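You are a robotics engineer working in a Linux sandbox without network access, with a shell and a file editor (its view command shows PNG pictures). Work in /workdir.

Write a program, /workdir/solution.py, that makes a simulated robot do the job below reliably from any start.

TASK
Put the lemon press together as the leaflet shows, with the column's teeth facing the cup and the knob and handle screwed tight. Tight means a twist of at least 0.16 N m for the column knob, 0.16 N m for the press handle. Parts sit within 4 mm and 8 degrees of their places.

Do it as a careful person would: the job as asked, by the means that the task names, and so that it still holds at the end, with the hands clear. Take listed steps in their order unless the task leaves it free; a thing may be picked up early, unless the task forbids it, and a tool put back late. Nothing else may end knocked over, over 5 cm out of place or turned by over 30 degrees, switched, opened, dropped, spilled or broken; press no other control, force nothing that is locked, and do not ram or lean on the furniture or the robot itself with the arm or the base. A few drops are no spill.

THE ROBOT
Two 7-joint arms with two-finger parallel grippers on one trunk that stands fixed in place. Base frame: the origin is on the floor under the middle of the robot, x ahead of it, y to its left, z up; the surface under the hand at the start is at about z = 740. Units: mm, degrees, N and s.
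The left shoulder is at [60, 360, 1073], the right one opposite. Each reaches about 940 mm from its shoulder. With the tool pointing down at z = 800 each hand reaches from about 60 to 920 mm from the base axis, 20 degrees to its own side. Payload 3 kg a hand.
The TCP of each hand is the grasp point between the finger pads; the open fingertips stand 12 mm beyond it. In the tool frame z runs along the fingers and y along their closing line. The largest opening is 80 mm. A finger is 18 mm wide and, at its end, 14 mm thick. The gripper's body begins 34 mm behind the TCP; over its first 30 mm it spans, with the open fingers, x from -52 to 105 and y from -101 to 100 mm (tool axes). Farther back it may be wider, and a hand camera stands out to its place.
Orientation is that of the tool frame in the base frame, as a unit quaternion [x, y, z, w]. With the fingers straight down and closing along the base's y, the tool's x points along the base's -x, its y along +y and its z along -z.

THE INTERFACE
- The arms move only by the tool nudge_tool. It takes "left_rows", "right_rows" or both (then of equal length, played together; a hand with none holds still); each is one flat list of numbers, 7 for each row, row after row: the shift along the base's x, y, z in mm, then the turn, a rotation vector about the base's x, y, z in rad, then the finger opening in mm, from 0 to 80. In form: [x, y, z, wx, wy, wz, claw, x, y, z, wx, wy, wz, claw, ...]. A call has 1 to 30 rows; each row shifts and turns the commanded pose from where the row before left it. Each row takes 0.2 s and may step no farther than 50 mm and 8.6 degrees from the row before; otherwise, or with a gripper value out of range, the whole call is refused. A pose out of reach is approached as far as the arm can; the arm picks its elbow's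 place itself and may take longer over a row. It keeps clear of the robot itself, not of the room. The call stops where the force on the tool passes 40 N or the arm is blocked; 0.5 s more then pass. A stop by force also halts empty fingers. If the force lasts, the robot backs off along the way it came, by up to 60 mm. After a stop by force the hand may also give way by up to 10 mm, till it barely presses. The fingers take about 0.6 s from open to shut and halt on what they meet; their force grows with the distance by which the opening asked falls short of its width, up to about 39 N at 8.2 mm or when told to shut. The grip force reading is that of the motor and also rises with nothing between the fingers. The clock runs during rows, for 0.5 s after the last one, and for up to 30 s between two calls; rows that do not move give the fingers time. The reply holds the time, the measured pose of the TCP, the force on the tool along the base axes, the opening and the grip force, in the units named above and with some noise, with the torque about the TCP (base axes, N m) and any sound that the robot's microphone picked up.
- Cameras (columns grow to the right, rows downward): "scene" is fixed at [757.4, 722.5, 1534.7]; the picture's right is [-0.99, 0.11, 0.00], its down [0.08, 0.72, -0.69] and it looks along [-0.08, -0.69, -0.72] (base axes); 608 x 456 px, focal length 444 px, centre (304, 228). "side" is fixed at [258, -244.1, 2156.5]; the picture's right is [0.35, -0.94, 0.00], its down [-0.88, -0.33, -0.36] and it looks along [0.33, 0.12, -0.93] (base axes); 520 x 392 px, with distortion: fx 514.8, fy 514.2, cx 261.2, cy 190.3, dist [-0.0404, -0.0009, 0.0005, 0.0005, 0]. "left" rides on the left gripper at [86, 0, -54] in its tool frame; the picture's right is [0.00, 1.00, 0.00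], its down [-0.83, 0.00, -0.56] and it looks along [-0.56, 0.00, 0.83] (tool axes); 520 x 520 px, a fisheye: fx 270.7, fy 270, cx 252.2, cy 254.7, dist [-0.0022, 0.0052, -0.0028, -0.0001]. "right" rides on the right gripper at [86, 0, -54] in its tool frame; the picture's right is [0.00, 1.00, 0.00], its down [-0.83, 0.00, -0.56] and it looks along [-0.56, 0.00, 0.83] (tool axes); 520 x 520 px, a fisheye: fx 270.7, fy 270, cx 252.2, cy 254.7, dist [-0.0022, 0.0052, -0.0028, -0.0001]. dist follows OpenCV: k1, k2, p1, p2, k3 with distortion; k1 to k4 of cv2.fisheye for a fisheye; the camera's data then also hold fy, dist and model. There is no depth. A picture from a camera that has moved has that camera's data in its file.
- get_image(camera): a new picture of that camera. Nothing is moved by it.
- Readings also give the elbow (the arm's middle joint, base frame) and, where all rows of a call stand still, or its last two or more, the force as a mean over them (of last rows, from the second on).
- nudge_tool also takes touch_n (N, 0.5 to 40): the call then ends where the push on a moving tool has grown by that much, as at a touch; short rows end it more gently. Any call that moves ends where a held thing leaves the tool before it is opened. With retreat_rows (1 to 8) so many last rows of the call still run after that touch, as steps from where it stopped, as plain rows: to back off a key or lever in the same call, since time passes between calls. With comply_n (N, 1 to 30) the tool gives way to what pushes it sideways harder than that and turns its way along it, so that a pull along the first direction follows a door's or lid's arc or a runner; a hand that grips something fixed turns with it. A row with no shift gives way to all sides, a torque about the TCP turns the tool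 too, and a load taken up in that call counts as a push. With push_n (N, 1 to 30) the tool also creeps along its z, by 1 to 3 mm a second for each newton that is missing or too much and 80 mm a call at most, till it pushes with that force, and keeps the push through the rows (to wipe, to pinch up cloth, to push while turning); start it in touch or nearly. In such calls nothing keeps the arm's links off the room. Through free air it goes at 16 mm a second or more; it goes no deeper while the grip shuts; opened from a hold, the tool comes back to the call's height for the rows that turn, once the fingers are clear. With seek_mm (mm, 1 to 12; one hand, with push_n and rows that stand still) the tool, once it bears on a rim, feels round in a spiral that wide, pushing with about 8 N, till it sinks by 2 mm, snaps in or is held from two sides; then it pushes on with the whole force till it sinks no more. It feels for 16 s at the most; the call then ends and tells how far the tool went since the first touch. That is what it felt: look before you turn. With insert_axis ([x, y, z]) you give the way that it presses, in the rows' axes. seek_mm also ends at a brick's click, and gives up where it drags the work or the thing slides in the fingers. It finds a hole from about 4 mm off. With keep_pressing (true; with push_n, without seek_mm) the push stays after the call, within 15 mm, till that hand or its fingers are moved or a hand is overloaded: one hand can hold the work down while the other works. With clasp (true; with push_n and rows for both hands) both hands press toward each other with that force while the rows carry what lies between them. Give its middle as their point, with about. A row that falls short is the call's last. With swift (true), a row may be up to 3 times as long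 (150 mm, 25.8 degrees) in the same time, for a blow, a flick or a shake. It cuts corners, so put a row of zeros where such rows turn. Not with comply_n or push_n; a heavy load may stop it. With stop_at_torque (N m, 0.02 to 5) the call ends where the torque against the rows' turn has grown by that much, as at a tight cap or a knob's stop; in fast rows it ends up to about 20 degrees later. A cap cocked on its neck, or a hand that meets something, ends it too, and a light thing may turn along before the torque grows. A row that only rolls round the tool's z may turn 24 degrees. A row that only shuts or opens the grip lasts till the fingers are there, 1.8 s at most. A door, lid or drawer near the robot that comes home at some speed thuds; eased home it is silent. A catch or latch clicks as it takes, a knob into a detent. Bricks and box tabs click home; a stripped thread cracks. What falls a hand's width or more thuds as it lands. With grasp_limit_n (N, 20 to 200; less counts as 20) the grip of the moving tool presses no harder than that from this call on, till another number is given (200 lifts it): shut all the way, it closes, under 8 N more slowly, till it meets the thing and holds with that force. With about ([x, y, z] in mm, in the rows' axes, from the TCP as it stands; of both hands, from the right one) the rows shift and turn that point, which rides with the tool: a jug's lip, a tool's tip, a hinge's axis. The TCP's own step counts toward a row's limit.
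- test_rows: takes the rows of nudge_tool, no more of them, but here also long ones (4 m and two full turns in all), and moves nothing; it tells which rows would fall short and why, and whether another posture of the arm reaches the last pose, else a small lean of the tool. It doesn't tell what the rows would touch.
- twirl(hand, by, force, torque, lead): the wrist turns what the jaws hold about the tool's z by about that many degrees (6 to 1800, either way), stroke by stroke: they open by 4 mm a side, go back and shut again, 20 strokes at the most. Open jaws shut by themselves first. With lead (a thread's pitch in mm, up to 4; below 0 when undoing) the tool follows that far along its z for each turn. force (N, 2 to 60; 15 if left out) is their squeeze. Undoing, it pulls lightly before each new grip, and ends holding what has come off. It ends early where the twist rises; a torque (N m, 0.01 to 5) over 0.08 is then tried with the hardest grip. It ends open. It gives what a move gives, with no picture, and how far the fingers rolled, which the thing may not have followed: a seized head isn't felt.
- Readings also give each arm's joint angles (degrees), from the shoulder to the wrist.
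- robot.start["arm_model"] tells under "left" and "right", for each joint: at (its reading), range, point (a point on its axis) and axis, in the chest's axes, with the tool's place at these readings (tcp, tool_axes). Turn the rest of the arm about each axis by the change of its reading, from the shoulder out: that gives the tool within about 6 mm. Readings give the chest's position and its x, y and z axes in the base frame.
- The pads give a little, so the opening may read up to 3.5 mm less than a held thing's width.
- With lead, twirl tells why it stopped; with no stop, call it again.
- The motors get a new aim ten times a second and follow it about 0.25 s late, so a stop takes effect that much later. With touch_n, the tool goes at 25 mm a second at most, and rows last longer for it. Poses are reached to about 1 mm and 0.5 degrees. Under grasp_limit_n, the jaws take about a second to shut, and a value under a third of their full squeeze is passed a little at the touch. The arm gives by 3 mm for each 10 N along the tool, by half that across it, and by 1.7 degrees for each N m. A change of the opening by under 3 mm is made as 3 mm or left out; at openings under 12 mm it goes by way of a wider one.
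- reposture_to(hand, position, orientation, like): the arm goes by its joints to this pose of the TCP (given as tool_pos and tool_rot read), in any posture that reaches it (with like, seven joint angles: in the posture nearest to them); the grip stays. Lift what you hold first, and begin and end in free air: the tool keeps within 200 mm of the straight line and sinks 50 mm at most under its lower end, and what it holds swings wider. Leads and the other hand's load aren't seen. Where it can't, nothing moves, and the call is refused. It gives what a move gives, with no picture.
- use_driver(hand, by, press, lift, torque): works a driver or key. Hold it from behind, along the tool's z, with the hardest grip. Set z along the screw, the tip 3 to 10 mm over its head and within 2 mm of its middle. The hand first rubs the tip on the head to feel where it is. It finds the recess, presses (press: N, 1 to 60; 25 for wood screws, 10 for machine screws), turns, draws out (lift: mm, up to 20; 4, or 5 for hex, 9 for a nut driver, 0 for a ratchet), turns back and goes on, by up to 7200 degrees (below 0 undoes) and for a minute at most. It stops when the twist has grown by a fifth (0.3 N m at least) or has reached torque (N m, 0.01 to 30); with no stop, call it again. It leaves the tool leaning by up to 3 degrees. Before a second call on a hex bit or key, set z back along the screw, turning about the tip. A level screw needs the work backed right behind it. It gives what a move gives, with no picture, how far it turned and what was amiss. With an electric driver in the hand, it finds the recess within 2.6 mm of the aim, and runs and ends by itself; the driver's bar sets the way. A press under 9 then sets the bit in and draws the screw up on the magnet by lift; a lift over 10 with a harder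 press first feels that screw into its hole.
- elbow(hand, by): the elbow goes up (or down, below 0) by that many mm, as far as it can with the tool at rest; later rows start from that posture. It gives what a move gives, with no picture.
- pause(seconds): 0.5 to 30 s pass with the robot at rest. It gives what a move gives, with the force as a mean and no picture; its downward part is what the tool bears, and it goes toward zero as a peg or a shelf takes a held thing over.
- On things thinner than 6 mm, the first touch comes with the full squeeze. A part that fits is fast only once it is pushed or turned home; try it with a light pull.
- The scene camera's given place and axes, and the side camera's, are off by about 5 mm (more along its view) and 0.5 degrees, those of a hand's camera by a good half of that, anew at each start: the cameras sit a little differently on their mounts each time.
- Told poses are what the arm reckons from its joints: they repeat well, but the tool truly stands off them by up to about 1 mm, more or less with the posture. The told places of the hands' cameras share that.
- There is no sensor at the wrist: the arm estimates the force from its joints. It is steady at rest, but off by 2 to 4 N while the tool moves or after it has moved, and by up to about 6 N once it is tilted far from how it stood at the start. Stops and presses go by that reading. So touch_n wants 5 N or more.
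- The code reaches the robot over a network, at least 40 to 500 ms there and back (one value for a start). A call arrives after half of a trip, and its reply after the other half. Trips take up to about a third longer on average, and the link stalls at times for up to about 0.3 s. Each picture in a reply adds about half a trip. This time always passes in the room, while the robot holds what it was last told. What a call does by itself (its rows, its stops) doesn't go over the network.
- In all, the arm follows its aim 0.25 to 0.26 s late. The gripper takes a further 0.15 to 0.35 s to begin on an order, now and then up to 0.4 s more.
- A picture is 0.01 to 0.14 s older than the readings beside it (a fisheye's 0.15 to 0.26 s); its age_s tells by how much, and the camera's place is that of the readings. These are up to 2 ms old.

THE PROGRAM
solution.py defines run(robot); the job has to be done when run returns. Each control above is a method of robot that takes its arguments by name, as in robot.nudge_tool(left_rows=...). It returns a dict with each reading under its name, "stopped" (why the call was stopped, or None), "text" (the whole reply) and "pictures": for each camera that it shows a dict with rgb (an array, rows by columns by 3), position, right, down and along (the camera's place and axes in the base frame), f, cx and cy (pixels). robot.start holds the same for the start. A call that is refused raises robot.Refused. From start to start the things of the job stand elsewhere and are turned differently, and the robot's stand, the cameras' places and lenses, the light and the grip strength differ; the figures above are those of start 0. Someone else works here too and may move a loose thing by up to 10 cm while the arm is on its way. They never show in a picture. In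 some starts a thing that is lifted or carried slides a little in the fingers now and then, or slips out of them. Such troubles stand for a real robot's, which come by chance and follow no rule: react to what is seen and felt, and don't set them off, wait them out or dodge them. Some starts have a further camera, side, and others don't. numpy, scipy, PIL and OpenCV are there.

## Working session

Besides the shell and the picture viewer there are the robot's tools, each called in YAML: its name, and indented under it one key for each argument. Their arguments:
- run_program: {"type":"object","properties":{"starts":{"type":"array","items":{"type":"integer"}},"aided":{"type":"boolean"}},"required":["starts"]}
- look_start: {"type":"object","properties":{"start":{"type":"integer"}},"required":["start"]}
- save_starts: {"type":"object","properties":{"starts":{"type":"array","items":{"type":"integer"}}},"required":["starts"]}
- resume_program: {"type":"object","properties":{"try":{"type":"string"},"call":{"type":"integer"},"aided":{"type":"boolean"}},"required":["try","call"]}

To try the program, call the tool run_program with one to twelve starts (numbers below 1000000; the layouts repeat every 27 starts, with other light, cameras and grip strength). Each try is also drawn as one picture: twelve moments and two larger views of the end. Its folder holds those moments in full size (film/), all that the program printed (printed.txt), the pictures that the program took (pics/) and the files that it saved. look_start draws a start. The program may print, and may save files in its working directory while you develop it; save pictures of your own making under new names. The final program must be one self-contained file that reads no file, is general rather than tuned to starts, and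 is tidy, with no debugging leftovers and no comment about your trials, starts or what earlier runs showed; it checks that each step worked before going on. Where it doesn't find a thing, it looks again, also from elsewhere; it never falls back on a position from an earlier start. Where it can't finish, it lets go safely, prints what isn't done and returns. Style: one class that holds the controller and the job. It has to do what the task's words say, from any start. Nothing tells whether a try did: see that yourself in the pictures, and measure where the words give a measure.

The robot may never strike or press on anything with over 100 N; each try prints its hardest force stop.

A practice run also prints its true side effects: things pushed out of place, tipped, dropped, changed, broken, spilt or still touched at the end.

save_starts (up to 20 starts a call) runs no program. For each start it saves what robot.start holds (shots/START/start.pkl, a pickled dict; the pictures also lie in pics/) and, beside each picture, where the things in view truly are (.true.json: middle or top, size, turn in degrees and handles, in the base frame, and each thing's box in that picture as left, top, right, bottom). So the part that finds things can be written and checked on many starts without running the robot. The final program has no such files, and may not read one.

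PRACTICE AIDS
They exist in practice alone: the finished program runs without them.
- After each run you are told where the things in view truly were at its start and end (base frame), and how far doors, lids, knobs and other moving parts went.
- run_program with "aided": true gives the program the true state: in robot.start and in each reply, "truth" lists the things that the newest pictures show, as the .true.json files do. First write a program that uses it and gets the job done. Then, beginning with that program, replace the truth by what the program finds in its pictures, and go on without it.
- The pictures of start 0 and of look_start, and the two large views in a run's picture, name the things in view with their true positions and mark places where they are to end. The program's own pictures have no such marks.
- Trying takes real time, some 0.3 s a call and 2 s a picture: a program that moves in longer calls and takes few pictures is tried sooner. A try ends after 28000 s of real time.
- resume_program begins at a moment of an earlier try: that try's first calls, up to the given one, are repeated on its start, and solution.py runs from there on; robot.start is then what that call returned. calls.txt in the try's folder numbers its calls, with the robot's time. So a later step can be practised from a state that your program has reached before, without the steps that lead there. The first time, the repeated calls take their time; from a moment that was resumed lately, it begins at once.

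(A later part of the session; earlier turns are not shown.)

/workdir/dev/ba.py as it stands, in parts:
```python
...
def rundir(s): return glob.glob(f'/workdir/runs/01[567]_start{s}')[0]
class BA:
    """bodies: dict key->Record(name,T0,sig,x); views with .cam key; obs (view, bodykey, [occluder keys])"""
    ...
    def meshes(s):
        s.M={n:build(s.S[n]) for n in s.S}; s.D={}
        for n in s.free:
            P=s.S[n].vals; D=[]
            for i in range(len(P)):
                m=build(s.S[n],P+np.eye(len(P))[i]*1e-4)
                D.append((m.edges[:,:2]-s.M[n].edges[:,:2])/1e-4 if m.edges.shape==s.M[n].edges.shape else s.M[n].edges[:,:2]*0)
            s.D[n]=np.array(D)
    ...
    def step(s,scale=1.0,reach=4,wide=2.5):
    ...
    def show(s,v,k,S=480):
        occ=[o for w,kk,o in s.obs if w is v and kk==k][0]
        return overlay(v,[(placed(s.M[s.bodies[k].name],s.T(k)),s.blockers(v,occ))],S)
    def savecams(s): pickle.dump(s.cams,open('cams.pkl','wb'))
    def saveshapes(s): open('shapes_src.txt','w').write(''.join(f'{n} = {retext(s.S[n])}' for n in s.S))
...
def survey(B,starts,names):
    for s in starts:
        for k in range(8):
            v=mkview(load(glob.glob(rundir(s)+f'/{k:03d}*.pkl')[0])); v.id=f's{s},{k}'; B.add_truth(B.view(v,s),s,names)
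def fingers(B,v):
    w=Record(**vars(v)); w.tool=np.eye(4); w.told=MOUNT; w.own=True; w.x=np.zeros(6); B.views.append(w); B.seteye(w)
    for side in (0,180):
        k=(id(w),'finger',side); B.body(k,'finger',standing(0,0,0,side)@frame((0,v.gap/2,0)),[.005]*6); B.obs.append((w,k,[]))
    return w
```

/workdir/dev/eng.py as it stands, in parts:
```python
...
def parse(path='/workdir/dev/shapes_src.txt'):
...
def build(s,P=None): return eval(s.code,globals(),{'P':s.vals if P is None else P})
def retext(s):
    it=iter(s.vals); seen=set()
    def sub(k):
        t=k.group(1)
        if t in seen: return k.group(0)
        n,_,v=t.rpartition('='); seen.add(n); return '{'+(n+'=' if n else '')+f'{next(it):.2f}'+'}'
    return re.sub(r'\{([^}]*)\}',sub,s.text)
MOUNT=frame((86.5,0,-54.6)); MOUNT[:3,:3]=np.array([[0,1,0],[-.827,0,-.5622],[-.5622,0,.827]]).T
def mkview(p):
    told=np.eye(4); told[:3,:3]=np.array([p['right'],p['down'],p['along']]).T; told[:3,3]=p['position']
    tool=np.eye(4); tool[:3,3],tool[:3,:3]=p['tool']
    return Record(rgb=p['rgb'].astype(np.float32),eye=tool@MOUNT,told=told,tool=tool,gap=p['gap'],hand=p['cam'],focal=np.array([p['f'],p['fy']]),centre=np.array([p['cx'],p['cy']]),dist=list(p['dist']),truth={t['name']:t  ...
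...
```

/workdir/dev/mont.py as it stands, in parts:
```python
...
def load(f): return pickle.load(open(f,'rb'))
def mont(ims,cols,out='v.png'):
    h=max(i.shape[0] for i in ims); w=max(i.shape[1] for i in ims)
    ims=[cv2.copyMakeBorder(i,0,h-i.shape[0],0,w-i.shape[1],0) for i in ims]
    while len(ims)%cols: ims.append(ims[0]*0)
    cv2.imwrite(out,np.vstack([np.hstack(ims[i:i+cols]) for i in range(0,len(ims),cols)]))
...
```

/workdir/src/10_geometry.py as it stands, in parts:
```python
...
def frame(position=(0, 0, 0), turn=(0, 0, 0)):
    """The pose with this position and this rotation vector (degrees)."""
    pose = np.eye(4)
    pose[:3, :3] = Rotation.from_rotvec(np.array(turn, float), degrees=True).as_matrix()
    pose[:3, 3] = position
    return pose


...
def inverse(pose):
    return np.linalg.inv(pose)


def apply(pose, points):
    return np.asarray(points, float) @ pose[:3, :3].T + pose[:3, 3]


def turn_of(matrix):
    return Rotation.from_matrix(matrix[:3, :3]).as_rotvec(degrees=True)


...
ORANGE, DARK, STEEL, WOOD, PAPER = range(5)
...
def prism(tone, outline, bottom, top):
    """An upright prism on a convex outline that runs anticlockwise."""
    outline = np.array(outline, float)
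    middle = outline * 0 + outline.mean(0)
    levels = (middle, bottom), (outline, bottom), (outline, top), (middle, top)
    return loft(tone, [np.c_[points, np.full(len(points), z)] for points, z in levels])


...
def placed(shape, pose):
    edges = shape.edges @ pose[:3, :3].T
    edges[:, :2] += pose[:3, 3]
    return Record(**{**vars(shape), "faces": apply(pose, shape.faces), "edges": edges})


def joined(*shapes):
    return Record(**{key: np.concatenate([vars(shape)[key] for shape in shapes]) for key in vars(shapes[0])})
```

View /workdir/v.png

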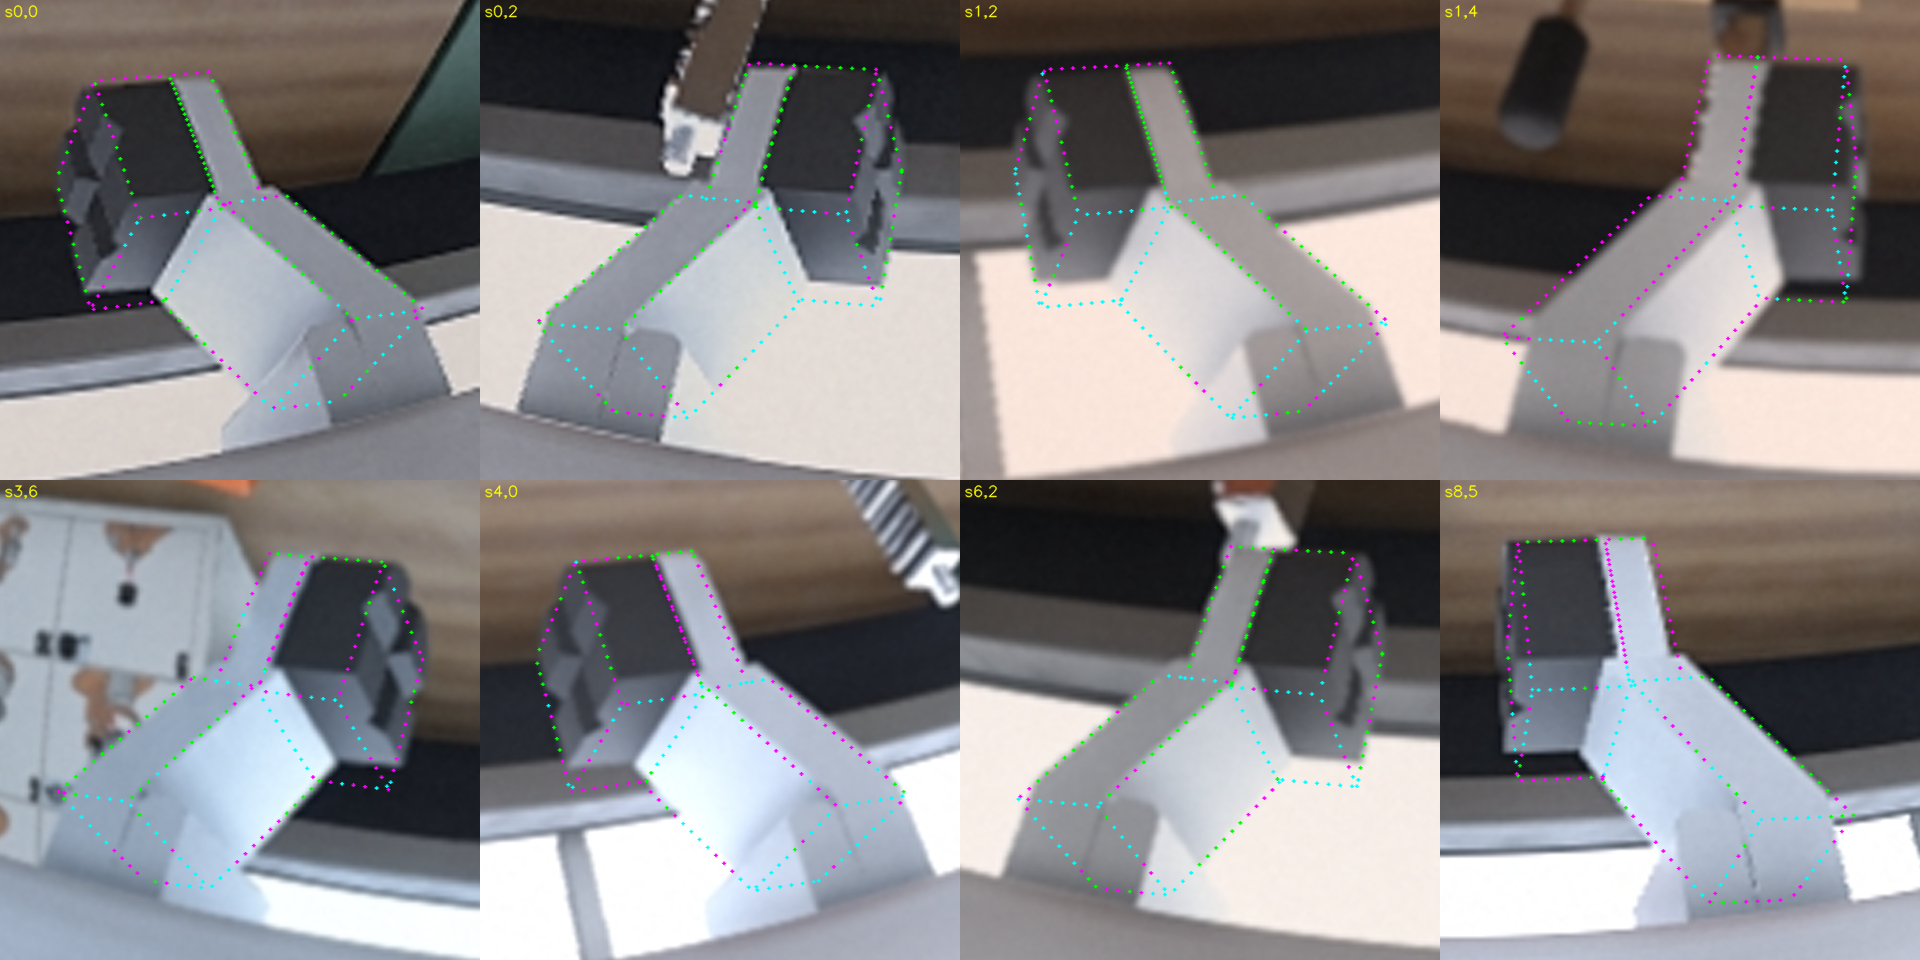

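View /workdir/start0/pics/000_scene.png

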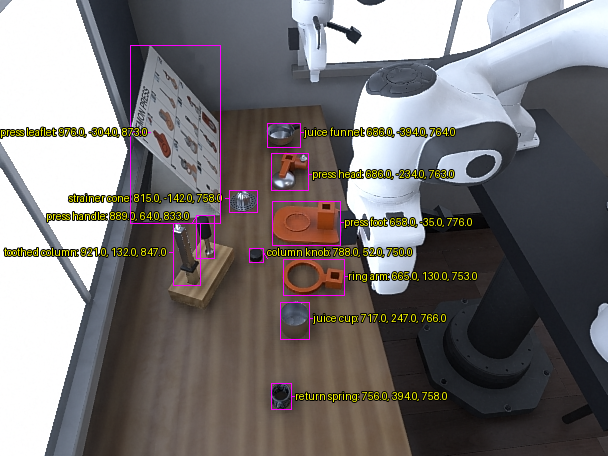

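```bash
cd /workdir && cat >> src/10_geometry.py <<'EOF'


def wire(*paths):
    """A shape that is nothing but lines through these points."""
    ends = np.concatenate([np.stack([path[:-1], path[1:]], 1) for path in paths])
    edges = np.concatenate([ends, np.broadcast_to([[1, 0, 0], [-1, 0, 0]], ends.shape)], 1)
    return Record(faces=np.zeros((0, 3, 3)), edges=edges, face_tones=np.zeros(0, int), edge_tones=np.full(len(edges), PAPER))
EOF
python3 - <<'EOF'
import re
t=open('/workdir/dev/shapes_src.txt').read()
t=t[:t.index('finger = ')]
t+='''finger = wire(
    [({w=8.8}, {1.5}, {t=8.8}), ({w}, {o=14.4}, {t}), ({w}, {o}, {-5.5})],
    [({w}, {p=9.3}, {t}), ({w}, {p}, {-6})],
    [(7, {q=9.2}, {b=-7}), (-{v=8.8}, {q}, {b}), (-{v}, 1, {b})],
    [({k=9.7}, {15.8}, -8), ({k}, {25.5}, -23), ({k}, {26.2}, -26), ({k}, {26.2}, -33)],
    [({k}, {9.8}, -9), ({k}, {17.5}, -22)],
    [(-{k}, {9.8}, -8), (-{k}, {15}, -17)])
'''
open('/workdir/dev/shapes_src.txt','w').write(t)
EOF
cd dev && cat > t4.py <<'EOF'
from ba import *
S=parse(); names=['foot','knob','handle','block','strainer','arm','cup']
B=BA(S,['finger']); survey(B,range(27),names)
V=list(B.views); n0=len(B.obs)
for v in V: fingers(B,v)
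for sc in (3,3,2,2,1.5,1.5,1,1,1): B.step(sc,6 if sc>1.5 else 4)
B.savecams(); B.saveshapes(); print(retext(S['finger'])); B.meshes()
X=np.array(list(B.cams.values())); print(X.mean(0).round(2),X.std(0).round(2),abs(X).max(0).round(2))
mont([B.show(*B.obs[n0+i][:2]) for i in (0,5,20,25,61,64,101,138)],4,'/workdir/v.png')
EOF
time python3 t4.py
```

```text
foot:0.69 knob:0.87 handle:0.80 block:0.82 strainer:0.77 arm:0.79 cup:0.75 finger:0.31 verr [0.21 0.15 0.24 0.03 0.04 0.03]
foot:0.74 knob:0.94 handle:0.86 block:0.87 strainer:0.81 arm:0.86 cup:0.81 finger:0.51 verr [0.21 0.12 0.21 0.02 0.04 0.03]
foot:0.74 knob:0.93 handle:0.86 block:0.87 strainer:0.81 arm:0.86 cup:0.81 finger:0.62 verr [0.18 0.11 0.17 0.02 0.03 0.02]
foot:0.74 knob:0.93 handle:0.86 block:0.87 strainer:0.82 arm:0.86 cup:0.81 finger:0.63 verr [0.19 0.11 0.17 0.02 0.03 0.02]
foot:0.74 knob:0.94 handle:0.86 block:0.87 strainer:0.82 arm:0.86 cup:0.81 finger:0.64 verr [0.15 0.1  0.15 0.02 0.03 0.02]
foot:0.74 knob:0.94 handle:0.86 block:0.87 strainer:0.82 arm:0.86 cup:0.81 finger:0.64 verr [0.16 0.1  0.15 0.02 0.03 0.02]
foot:0.74 knob:0.94 handle:0.86 block:0.87 strainer:0.82 arm:0.86 cup:0.81 finger:0.65 verr [0.13 0.1  0.13 0.02 0.03 0.02]
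foot:0.74 knob:0.94 handle:0.86 block:0.87 strainer:0.82 arm:0.86 cup:0.81 finger:0.65 verr [0.13 0.1  0.13 0.02 0.03 0.02]
foot:0.74 knob:0.94 handle:0.86 block:0.87 strainer:0.82 arm:0.86 cup:0.81 finger:0.65 verr [0.13 0.1  0.13 0.02 0.03 0.02]
wire(
    [({w=8.62}, {1.50}, {t=8.92}), ({w}, {o=14.33}, {t}), ({w}, {o}, {-5.52})],
    [({w}, {p=9.29}, {t}), ({w}, {p}, {-6.03})],
    [(7, {q=8.19}, {b=-6.27}), (-{v=8.91}, {q}, {b}), (-{v}, 1, {b})],
    [({k=9.63}, {15.81}, -8), ({k}, {25.51}, -23), ({k}, {25.42}, -26), ({k}, {25.47}, -33)],
    [({k}, {9.01}, -9), ({k}, {16.95}, -22)],
    [(-{k}, {8.55}, -8), (-{k}, {13.97}, -17)])

[ 0.39  0.85 -0.25  0.    0.06  0.09] [1.79 1.64 3.81 0.18 0.17 0.17] [4.15 4.31 7.97 0.45 0.47 0.44]
real	0m41.634s
user	0m44.635s
sys	0m1.751s
```

View /workdir/v.png

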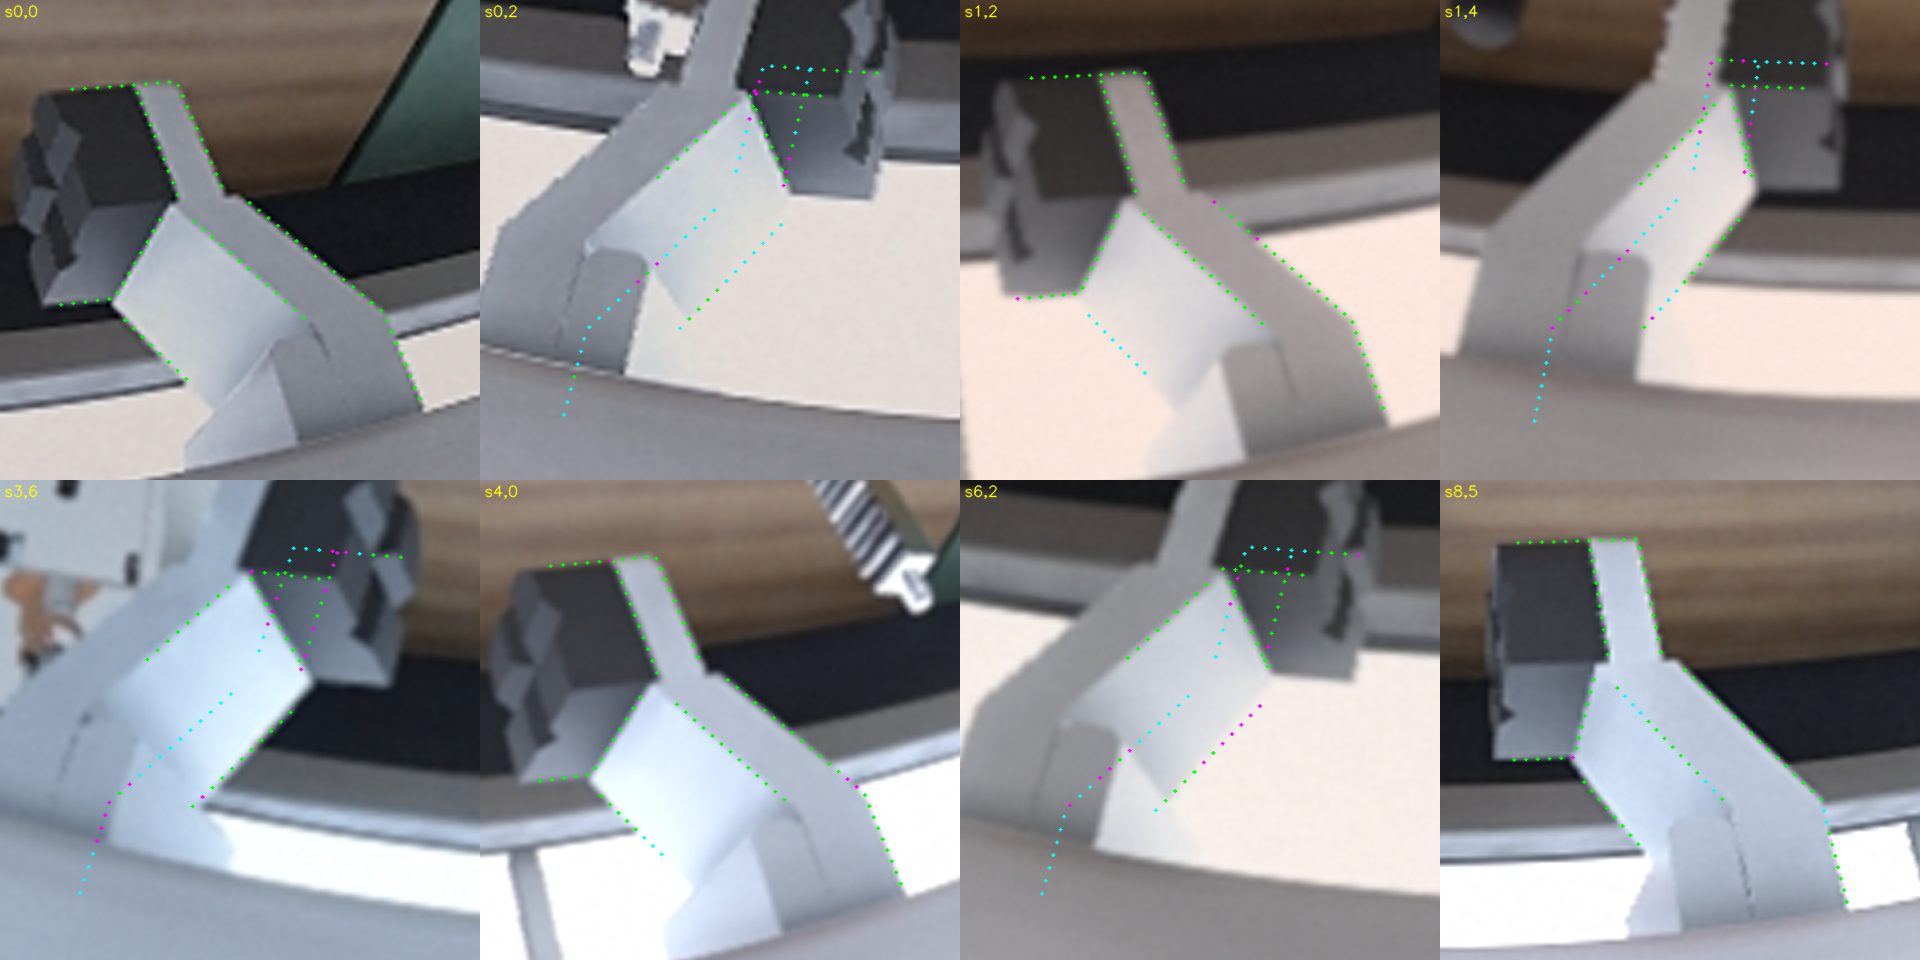

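```bash
cd /workdir/dev && sed -i "s/standing(0,0,0,side)@frame((0,v.gap\/2,0))/np.diag([1,1 if side==0 else -1,1,1.])@frame((0,v.gap\/2,0))/" ba.py && time python3 t4.py | tail -12
cat > t5.py <<'EOF'
from ba import *
S=parse(); F=build(S['finger']); cams=pickle.load(open('cams.pkl','rb')); E=[]
def fingers_at(gap):
    f=placed(F,frame((0,gap/2,0))); return joined(f,placed(f,np.diag([1,-1,1,1.])))
for s in range(27):
    V=[mkview(load(glob.glob(rundir(s)+f'/{k:03d}*.pkl')[0])) for k in range(8)]
    for h in HANDS:
        sights=[(Record(**{**vars(v),'eye':MOUNT}),fingers_at(v.gap),[]) for v in V if v.hand==h]
        r=fit(sights,MOUNT,(1.9,1.9,4.5,.2,.2,.2),20)
        M=inverse(r.motion)@MOUNT; T=MOUNT@frame(*cams[s,h].reshape(2,3)); D=inverse(T)@M
        # error of a point at the tcp, 100 and 300 beyond
        e=[apply(M@inverse(T),[0,0,z])-[0,0,z] for z in (0,100,300)]
        E.append(np.r_[r.match,D[:3,3],turn_of(D),e[0],e[1],e[2]])
E=np.array(E); np.set_printoptions(suppress=True,linewidth=200); print(E.mean(0).round(2)); print(E.std(0).round(2)); print(abs(E).max(0).round(2)); print(E[:,0].min())
EOF
time python3 t5.py
```

```text
foot:0.74 knob:0.94 handle:0.86 block:0.87 strainer:0.82 arm:0.86 cup:0.81 finger:0.84 verr [0.13 0.1  0.13 0.02 0.03 0.02]
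foot:0.74 knob:0.94 handle:0.86 block:0.87 strainer:0.82 arm:0.86 cup:0.81 finger:0.84 verr [0.13 0.1  0.13 0.02 0.03 0.02]
foot:0.74 knob:0.94 handle:0.86 block:0.87 strainer:0.82 arm:0.86 cup:0.81 finger:0.84 verr [0.13 0.1  0.12 0.02 0.03 0.02]
wire(
    [({w=8.68}, {1.51}, {t=8.95}), ({w}, {o=14.40}, {t}), ({w}, {o}, {-5.56})],
    [({w}, {p=9.39}, {t}), ({w}, {p}, {-6.11})],
    [(7, {q=7.99}, {b=-6.58}), (-{v=8.09}, {q}, {b}), (-{v}, 1, {b})],
    [({k=9.75}, {15.78}, -8), ({k}, {25.54}, -23), ({k}, {25.51}, -26), ({k}, {25.50}, -33)],
    [({k}, {8.84}, -9), ({k}, {17.15}, -22)],
    [(-{k}, {9.04}, -8), (-{k}, {13.78}, -17)])

[ 0.47  0.83 -0.31  0.    0.05  0.05] [1.82 1.66 3.8  0.18 0.17 0.16] [4.84 4.28 8.06 0.43 0.45 0.37]
[ 0.84  0.05  0.05 -0.02  0.03 -0.04 -0.01  0.   -0.01  0.    0.05 -0.07  0.    0.16 -0.2   0.  ]
[0.02 0.21 0.17 0.1  0.12 0.11 0.05 0.03 0.02 0.02 0.23 0.12 0.02 0.64 0.37 0.02]
[0.89 0.65 0.67 0.38 0.44 0.32 0.19 0.11 0.09 0.05 0.88 0.3  0.05 2.4  0.96 0.05]
0.7738575825882114
real	0m56.548s
user	1m0.577s
sys	0m1.561s

real	0m7.405s
user	0m14.034s
sys	0m0.295s
```

```bash
cd /workdir/dev && cat > z4.py <<'EOF'
from ba import *
s=int(sys.argv[1])
mont([lab(load(glob.glob(rundir(s)+f'/{k:03d}*.pkl')[0])['rgb'][:,:,::-1],f'{s},{k}') for k in (4,0,5,1,6,2,3,7)],4,'/workdir/v.png')
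EOF
python3 z4.py 9; head -c 2600 ../tab.txt
```

```text
column knob
   0 [788, 52, 750] [30, 30, 20] 87 0 [740, 760] 
   1 [568, -217, 750] [30, 30, 20] -101 0 [740, 760] 
   2 [652, -113, 750] [30, 30, 20] -173 0 [740, 760] 
   3 [613, -265, 750] [30, 30, 20] 5 0 [740, 760] 
   4 [610, -147, 750] [30, 30, 20] -120 0 [740, 760] 
   5 [828, -305, 750] [30, 30, 20] -112 0 [740, 760] 
   6 [814, -330, 750] [30, 30, 20] 129 0 [740, 760] 
   7 [826, -255, 750] [30, 30, 20] -33 0 [740, 760] 
   8 [818, -377, 750] [30, 30, 20] -87 0 [740, 760] 
   9 [653, -112, 750] [30, 30, 20] 107 0 [740, 760] 
   10 [698, -305, 750] [30, 30, 20] 73 0 [740, 760] 
   11 [818, -307, 750] [30, 30, 20] 71 0 [740, 760] 
   12 [725, -110, 750] [30, 30, 20] 113 0 [740, 760] 
   13 [793, -287, 750] [30, 30, 20] -90 0 [740, 760] 
   14 [811, -267, 750] [30, 30, 20] -94 0 [740, 760] 
   15 [593, 116, 750] [30, 30, 20] -21 0 [740, 760] 
   16 [661, -124, 750] [30, 30, 20] -117 0 [740, 760] 
   17 [683, -243, 750] [30, 30, 20] -57 0 [740, 760] 
   18 [789, -358, 750] [30, 30, 20] 92 0 [740, 760] 
   19 [609, -60, 750] [30, 30, 20] 116 0 [740, 760] 
   20 [578, -94, 750] [30, 30, 20] 86 0 [740, 760] 
   21 [634, -444, 750] [30, 30, 20] 0 0 [740, 760] 
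   22 [629, -223, 750] [30, 30, 20] 138 0 [740, 760] 
   23 [759, -301, 750] [30, 30, 20] -161 0 [740, 760] 
   24 [722, -220, 750] [30, 30, 20] -72 0 [740, 760] 
   25 [817, -319, 750] [30, 30, 20] 23 0 [740, 760] 
   26 [651, -354, 750] [30, 30, 20] -136 0 [740, 760] 
drying block
   1 [838, 357, 764] [150, 80, 48] -93 0 [740, 788] 
   2 [788, 234, 764] [150, 80, 48] -80 0 [740, 788] 
   3 [815, 308, 764] [150, 80, 48] -68 0 [740, 788] 
   4 [765, 312, 764] [150, 80, 48] -102 0 [740, 788] 
   5 [886, 233, 764] [150, 80, 48] -85 0 [740, 788] 
   6 [889, 126, 764] [150, 80, 48] -79 0 [740, 788] 
   7 [819, 230, 764] [150, 80, 48] -104 0 [740, 788] 
   9 [801, 232, 764] [150, 80, 48] -96 0 [740, 788] 
   10 [802, 346, 764] [150, 80, 48] -92 0 [740, 788] 
   11 [788, 319, 764] [150, 80, 48] -70 0 [740, 788] 
   12 [776, 260, 764] [150, 80, 48] -83 0 [740, 788] 
   13 [784, 237, 764] [150, 80, 48] -98 0 [740, 788] 
   14 [879, 339, 764] [150, 80, 48] -55 0 [740, 788] 
   16 [892, 204, 764] [150, 80, 48] -119 0 [740, 788] 
   17 [786, 293, 764] [150, 80, 48] -95 0 [740, 788] 
   18 [813, 331, 764] [150, 80, 48] -90 0 [740, 788] 
   20 [884, 208, 764] [150, 80, 48] -83 0 [740, 788] 
   21 [799, 281, 764] [150, 80, 48] -76 0 [740, 788] 
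   22 [804, 358, 764] [150, 80, 48] -99 0 [740, 788] 
   25 [771, 206, 764] [150, 80, 48] -102 0 [740, 788] 
   26 [835, 331, 764] [150, 80, 48] -103 0 [740, 788] 
foun
```

View /workdir/v.png

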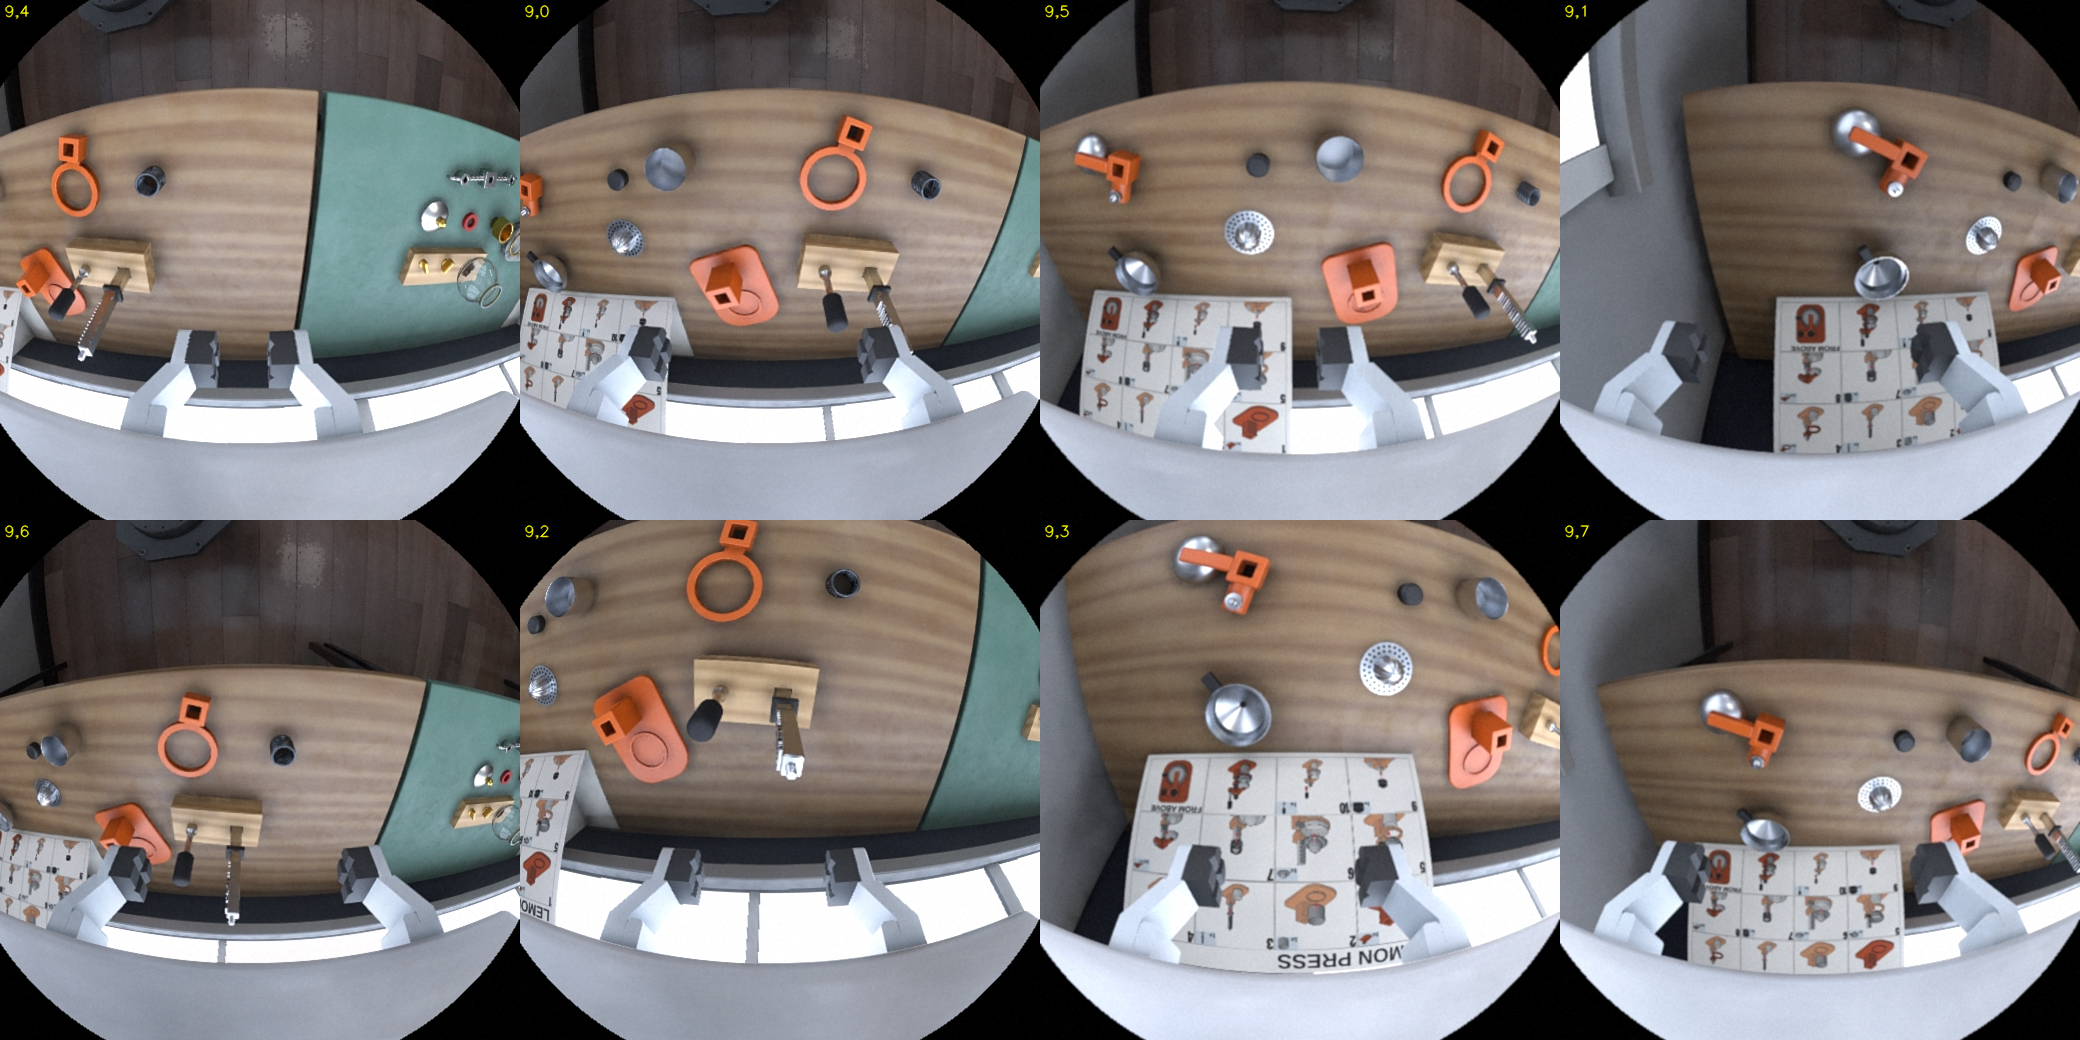

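```bash
cd /workdir/dev && grep -A4 "press leaflet" ../tab.txt; cat >> shapes_src.txt <<'EOF'
leaflet = placed(prism(PAPER, [({-96.0}, 0), ({96.0}, 0), ({80}, {265})], -{w=210}, {w}), frame(turn=(69.282, 69.282, 69.282)))
EOF
cat > t6.py <<'EOF'
from ba import *
S=parse(); B=BA(S,['leaflet']); B.fixcam=True; survey(B,range(0,27,2),['leaflet'])
for k,b in B.bodies.items():
    if b.name=='leaflet': pass
B.meshes()
for sc in (6,6,4,3,2,1.5): B.step(sc,12 if sc>3 else 4)
print(retext(S['leaflet'])); B.meshes()
mont([B.show(*B.obs[i][:2]) for i in (0,1,5,7,10,11,20,25)],4,'/workdir/v.png')
EOF
python3 t6.py
```

```text
press leaflet
   0 [976, -304, 873] [420, 193, 265] -88 0 [740, 1005] 
   3 [966, -229, 873] [420, 193, 265] -89 0 [740, 1005] 
   6 [972, -294, 873] [420, 193, 265] -88 0 [740, 1005] 
   7 [979, -291, 873] [420, 193, 265] -90 0 [740, 1005] 
leaflet:0.46 verr [0.06 0.06 0.14 0.03 0.01 0.01]
leaflet:0.70 verr [0.07 0.04 0.11 0.02 0.02 0.01]
leaflet:0.74 verr [0.08 0.04 0.08 0.02 0.02 0.01]
leaflet:0.75 verr [0.08 0.04 0.08 0.01 0.02 0.01]
leaflet:0.75 verr [0.08 0.04 0.06 0.01 0.02 0.01]
leaflet:0.76 verr [0.07 0.04 0.05 0.01 0.02 0.  ]
placed(prism(PAPER, [({-94.39}, 0), ({96.00}, 0), ({80.67}, {264.56})], -{w=215.12}, {w}), frame(turn=(69.282, 69.282, 69.282)))
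Traceback (most recent call last):
  File "/workdir/dev/t6.py", line 8, in <module>
    mont([B.show(*B.obs[i][:2]) for i in (0,1,5,7,10,11,20,25)],4,'/workdir/v.png')
                  ~~~~~^^^
IndexError: list index out of range
```

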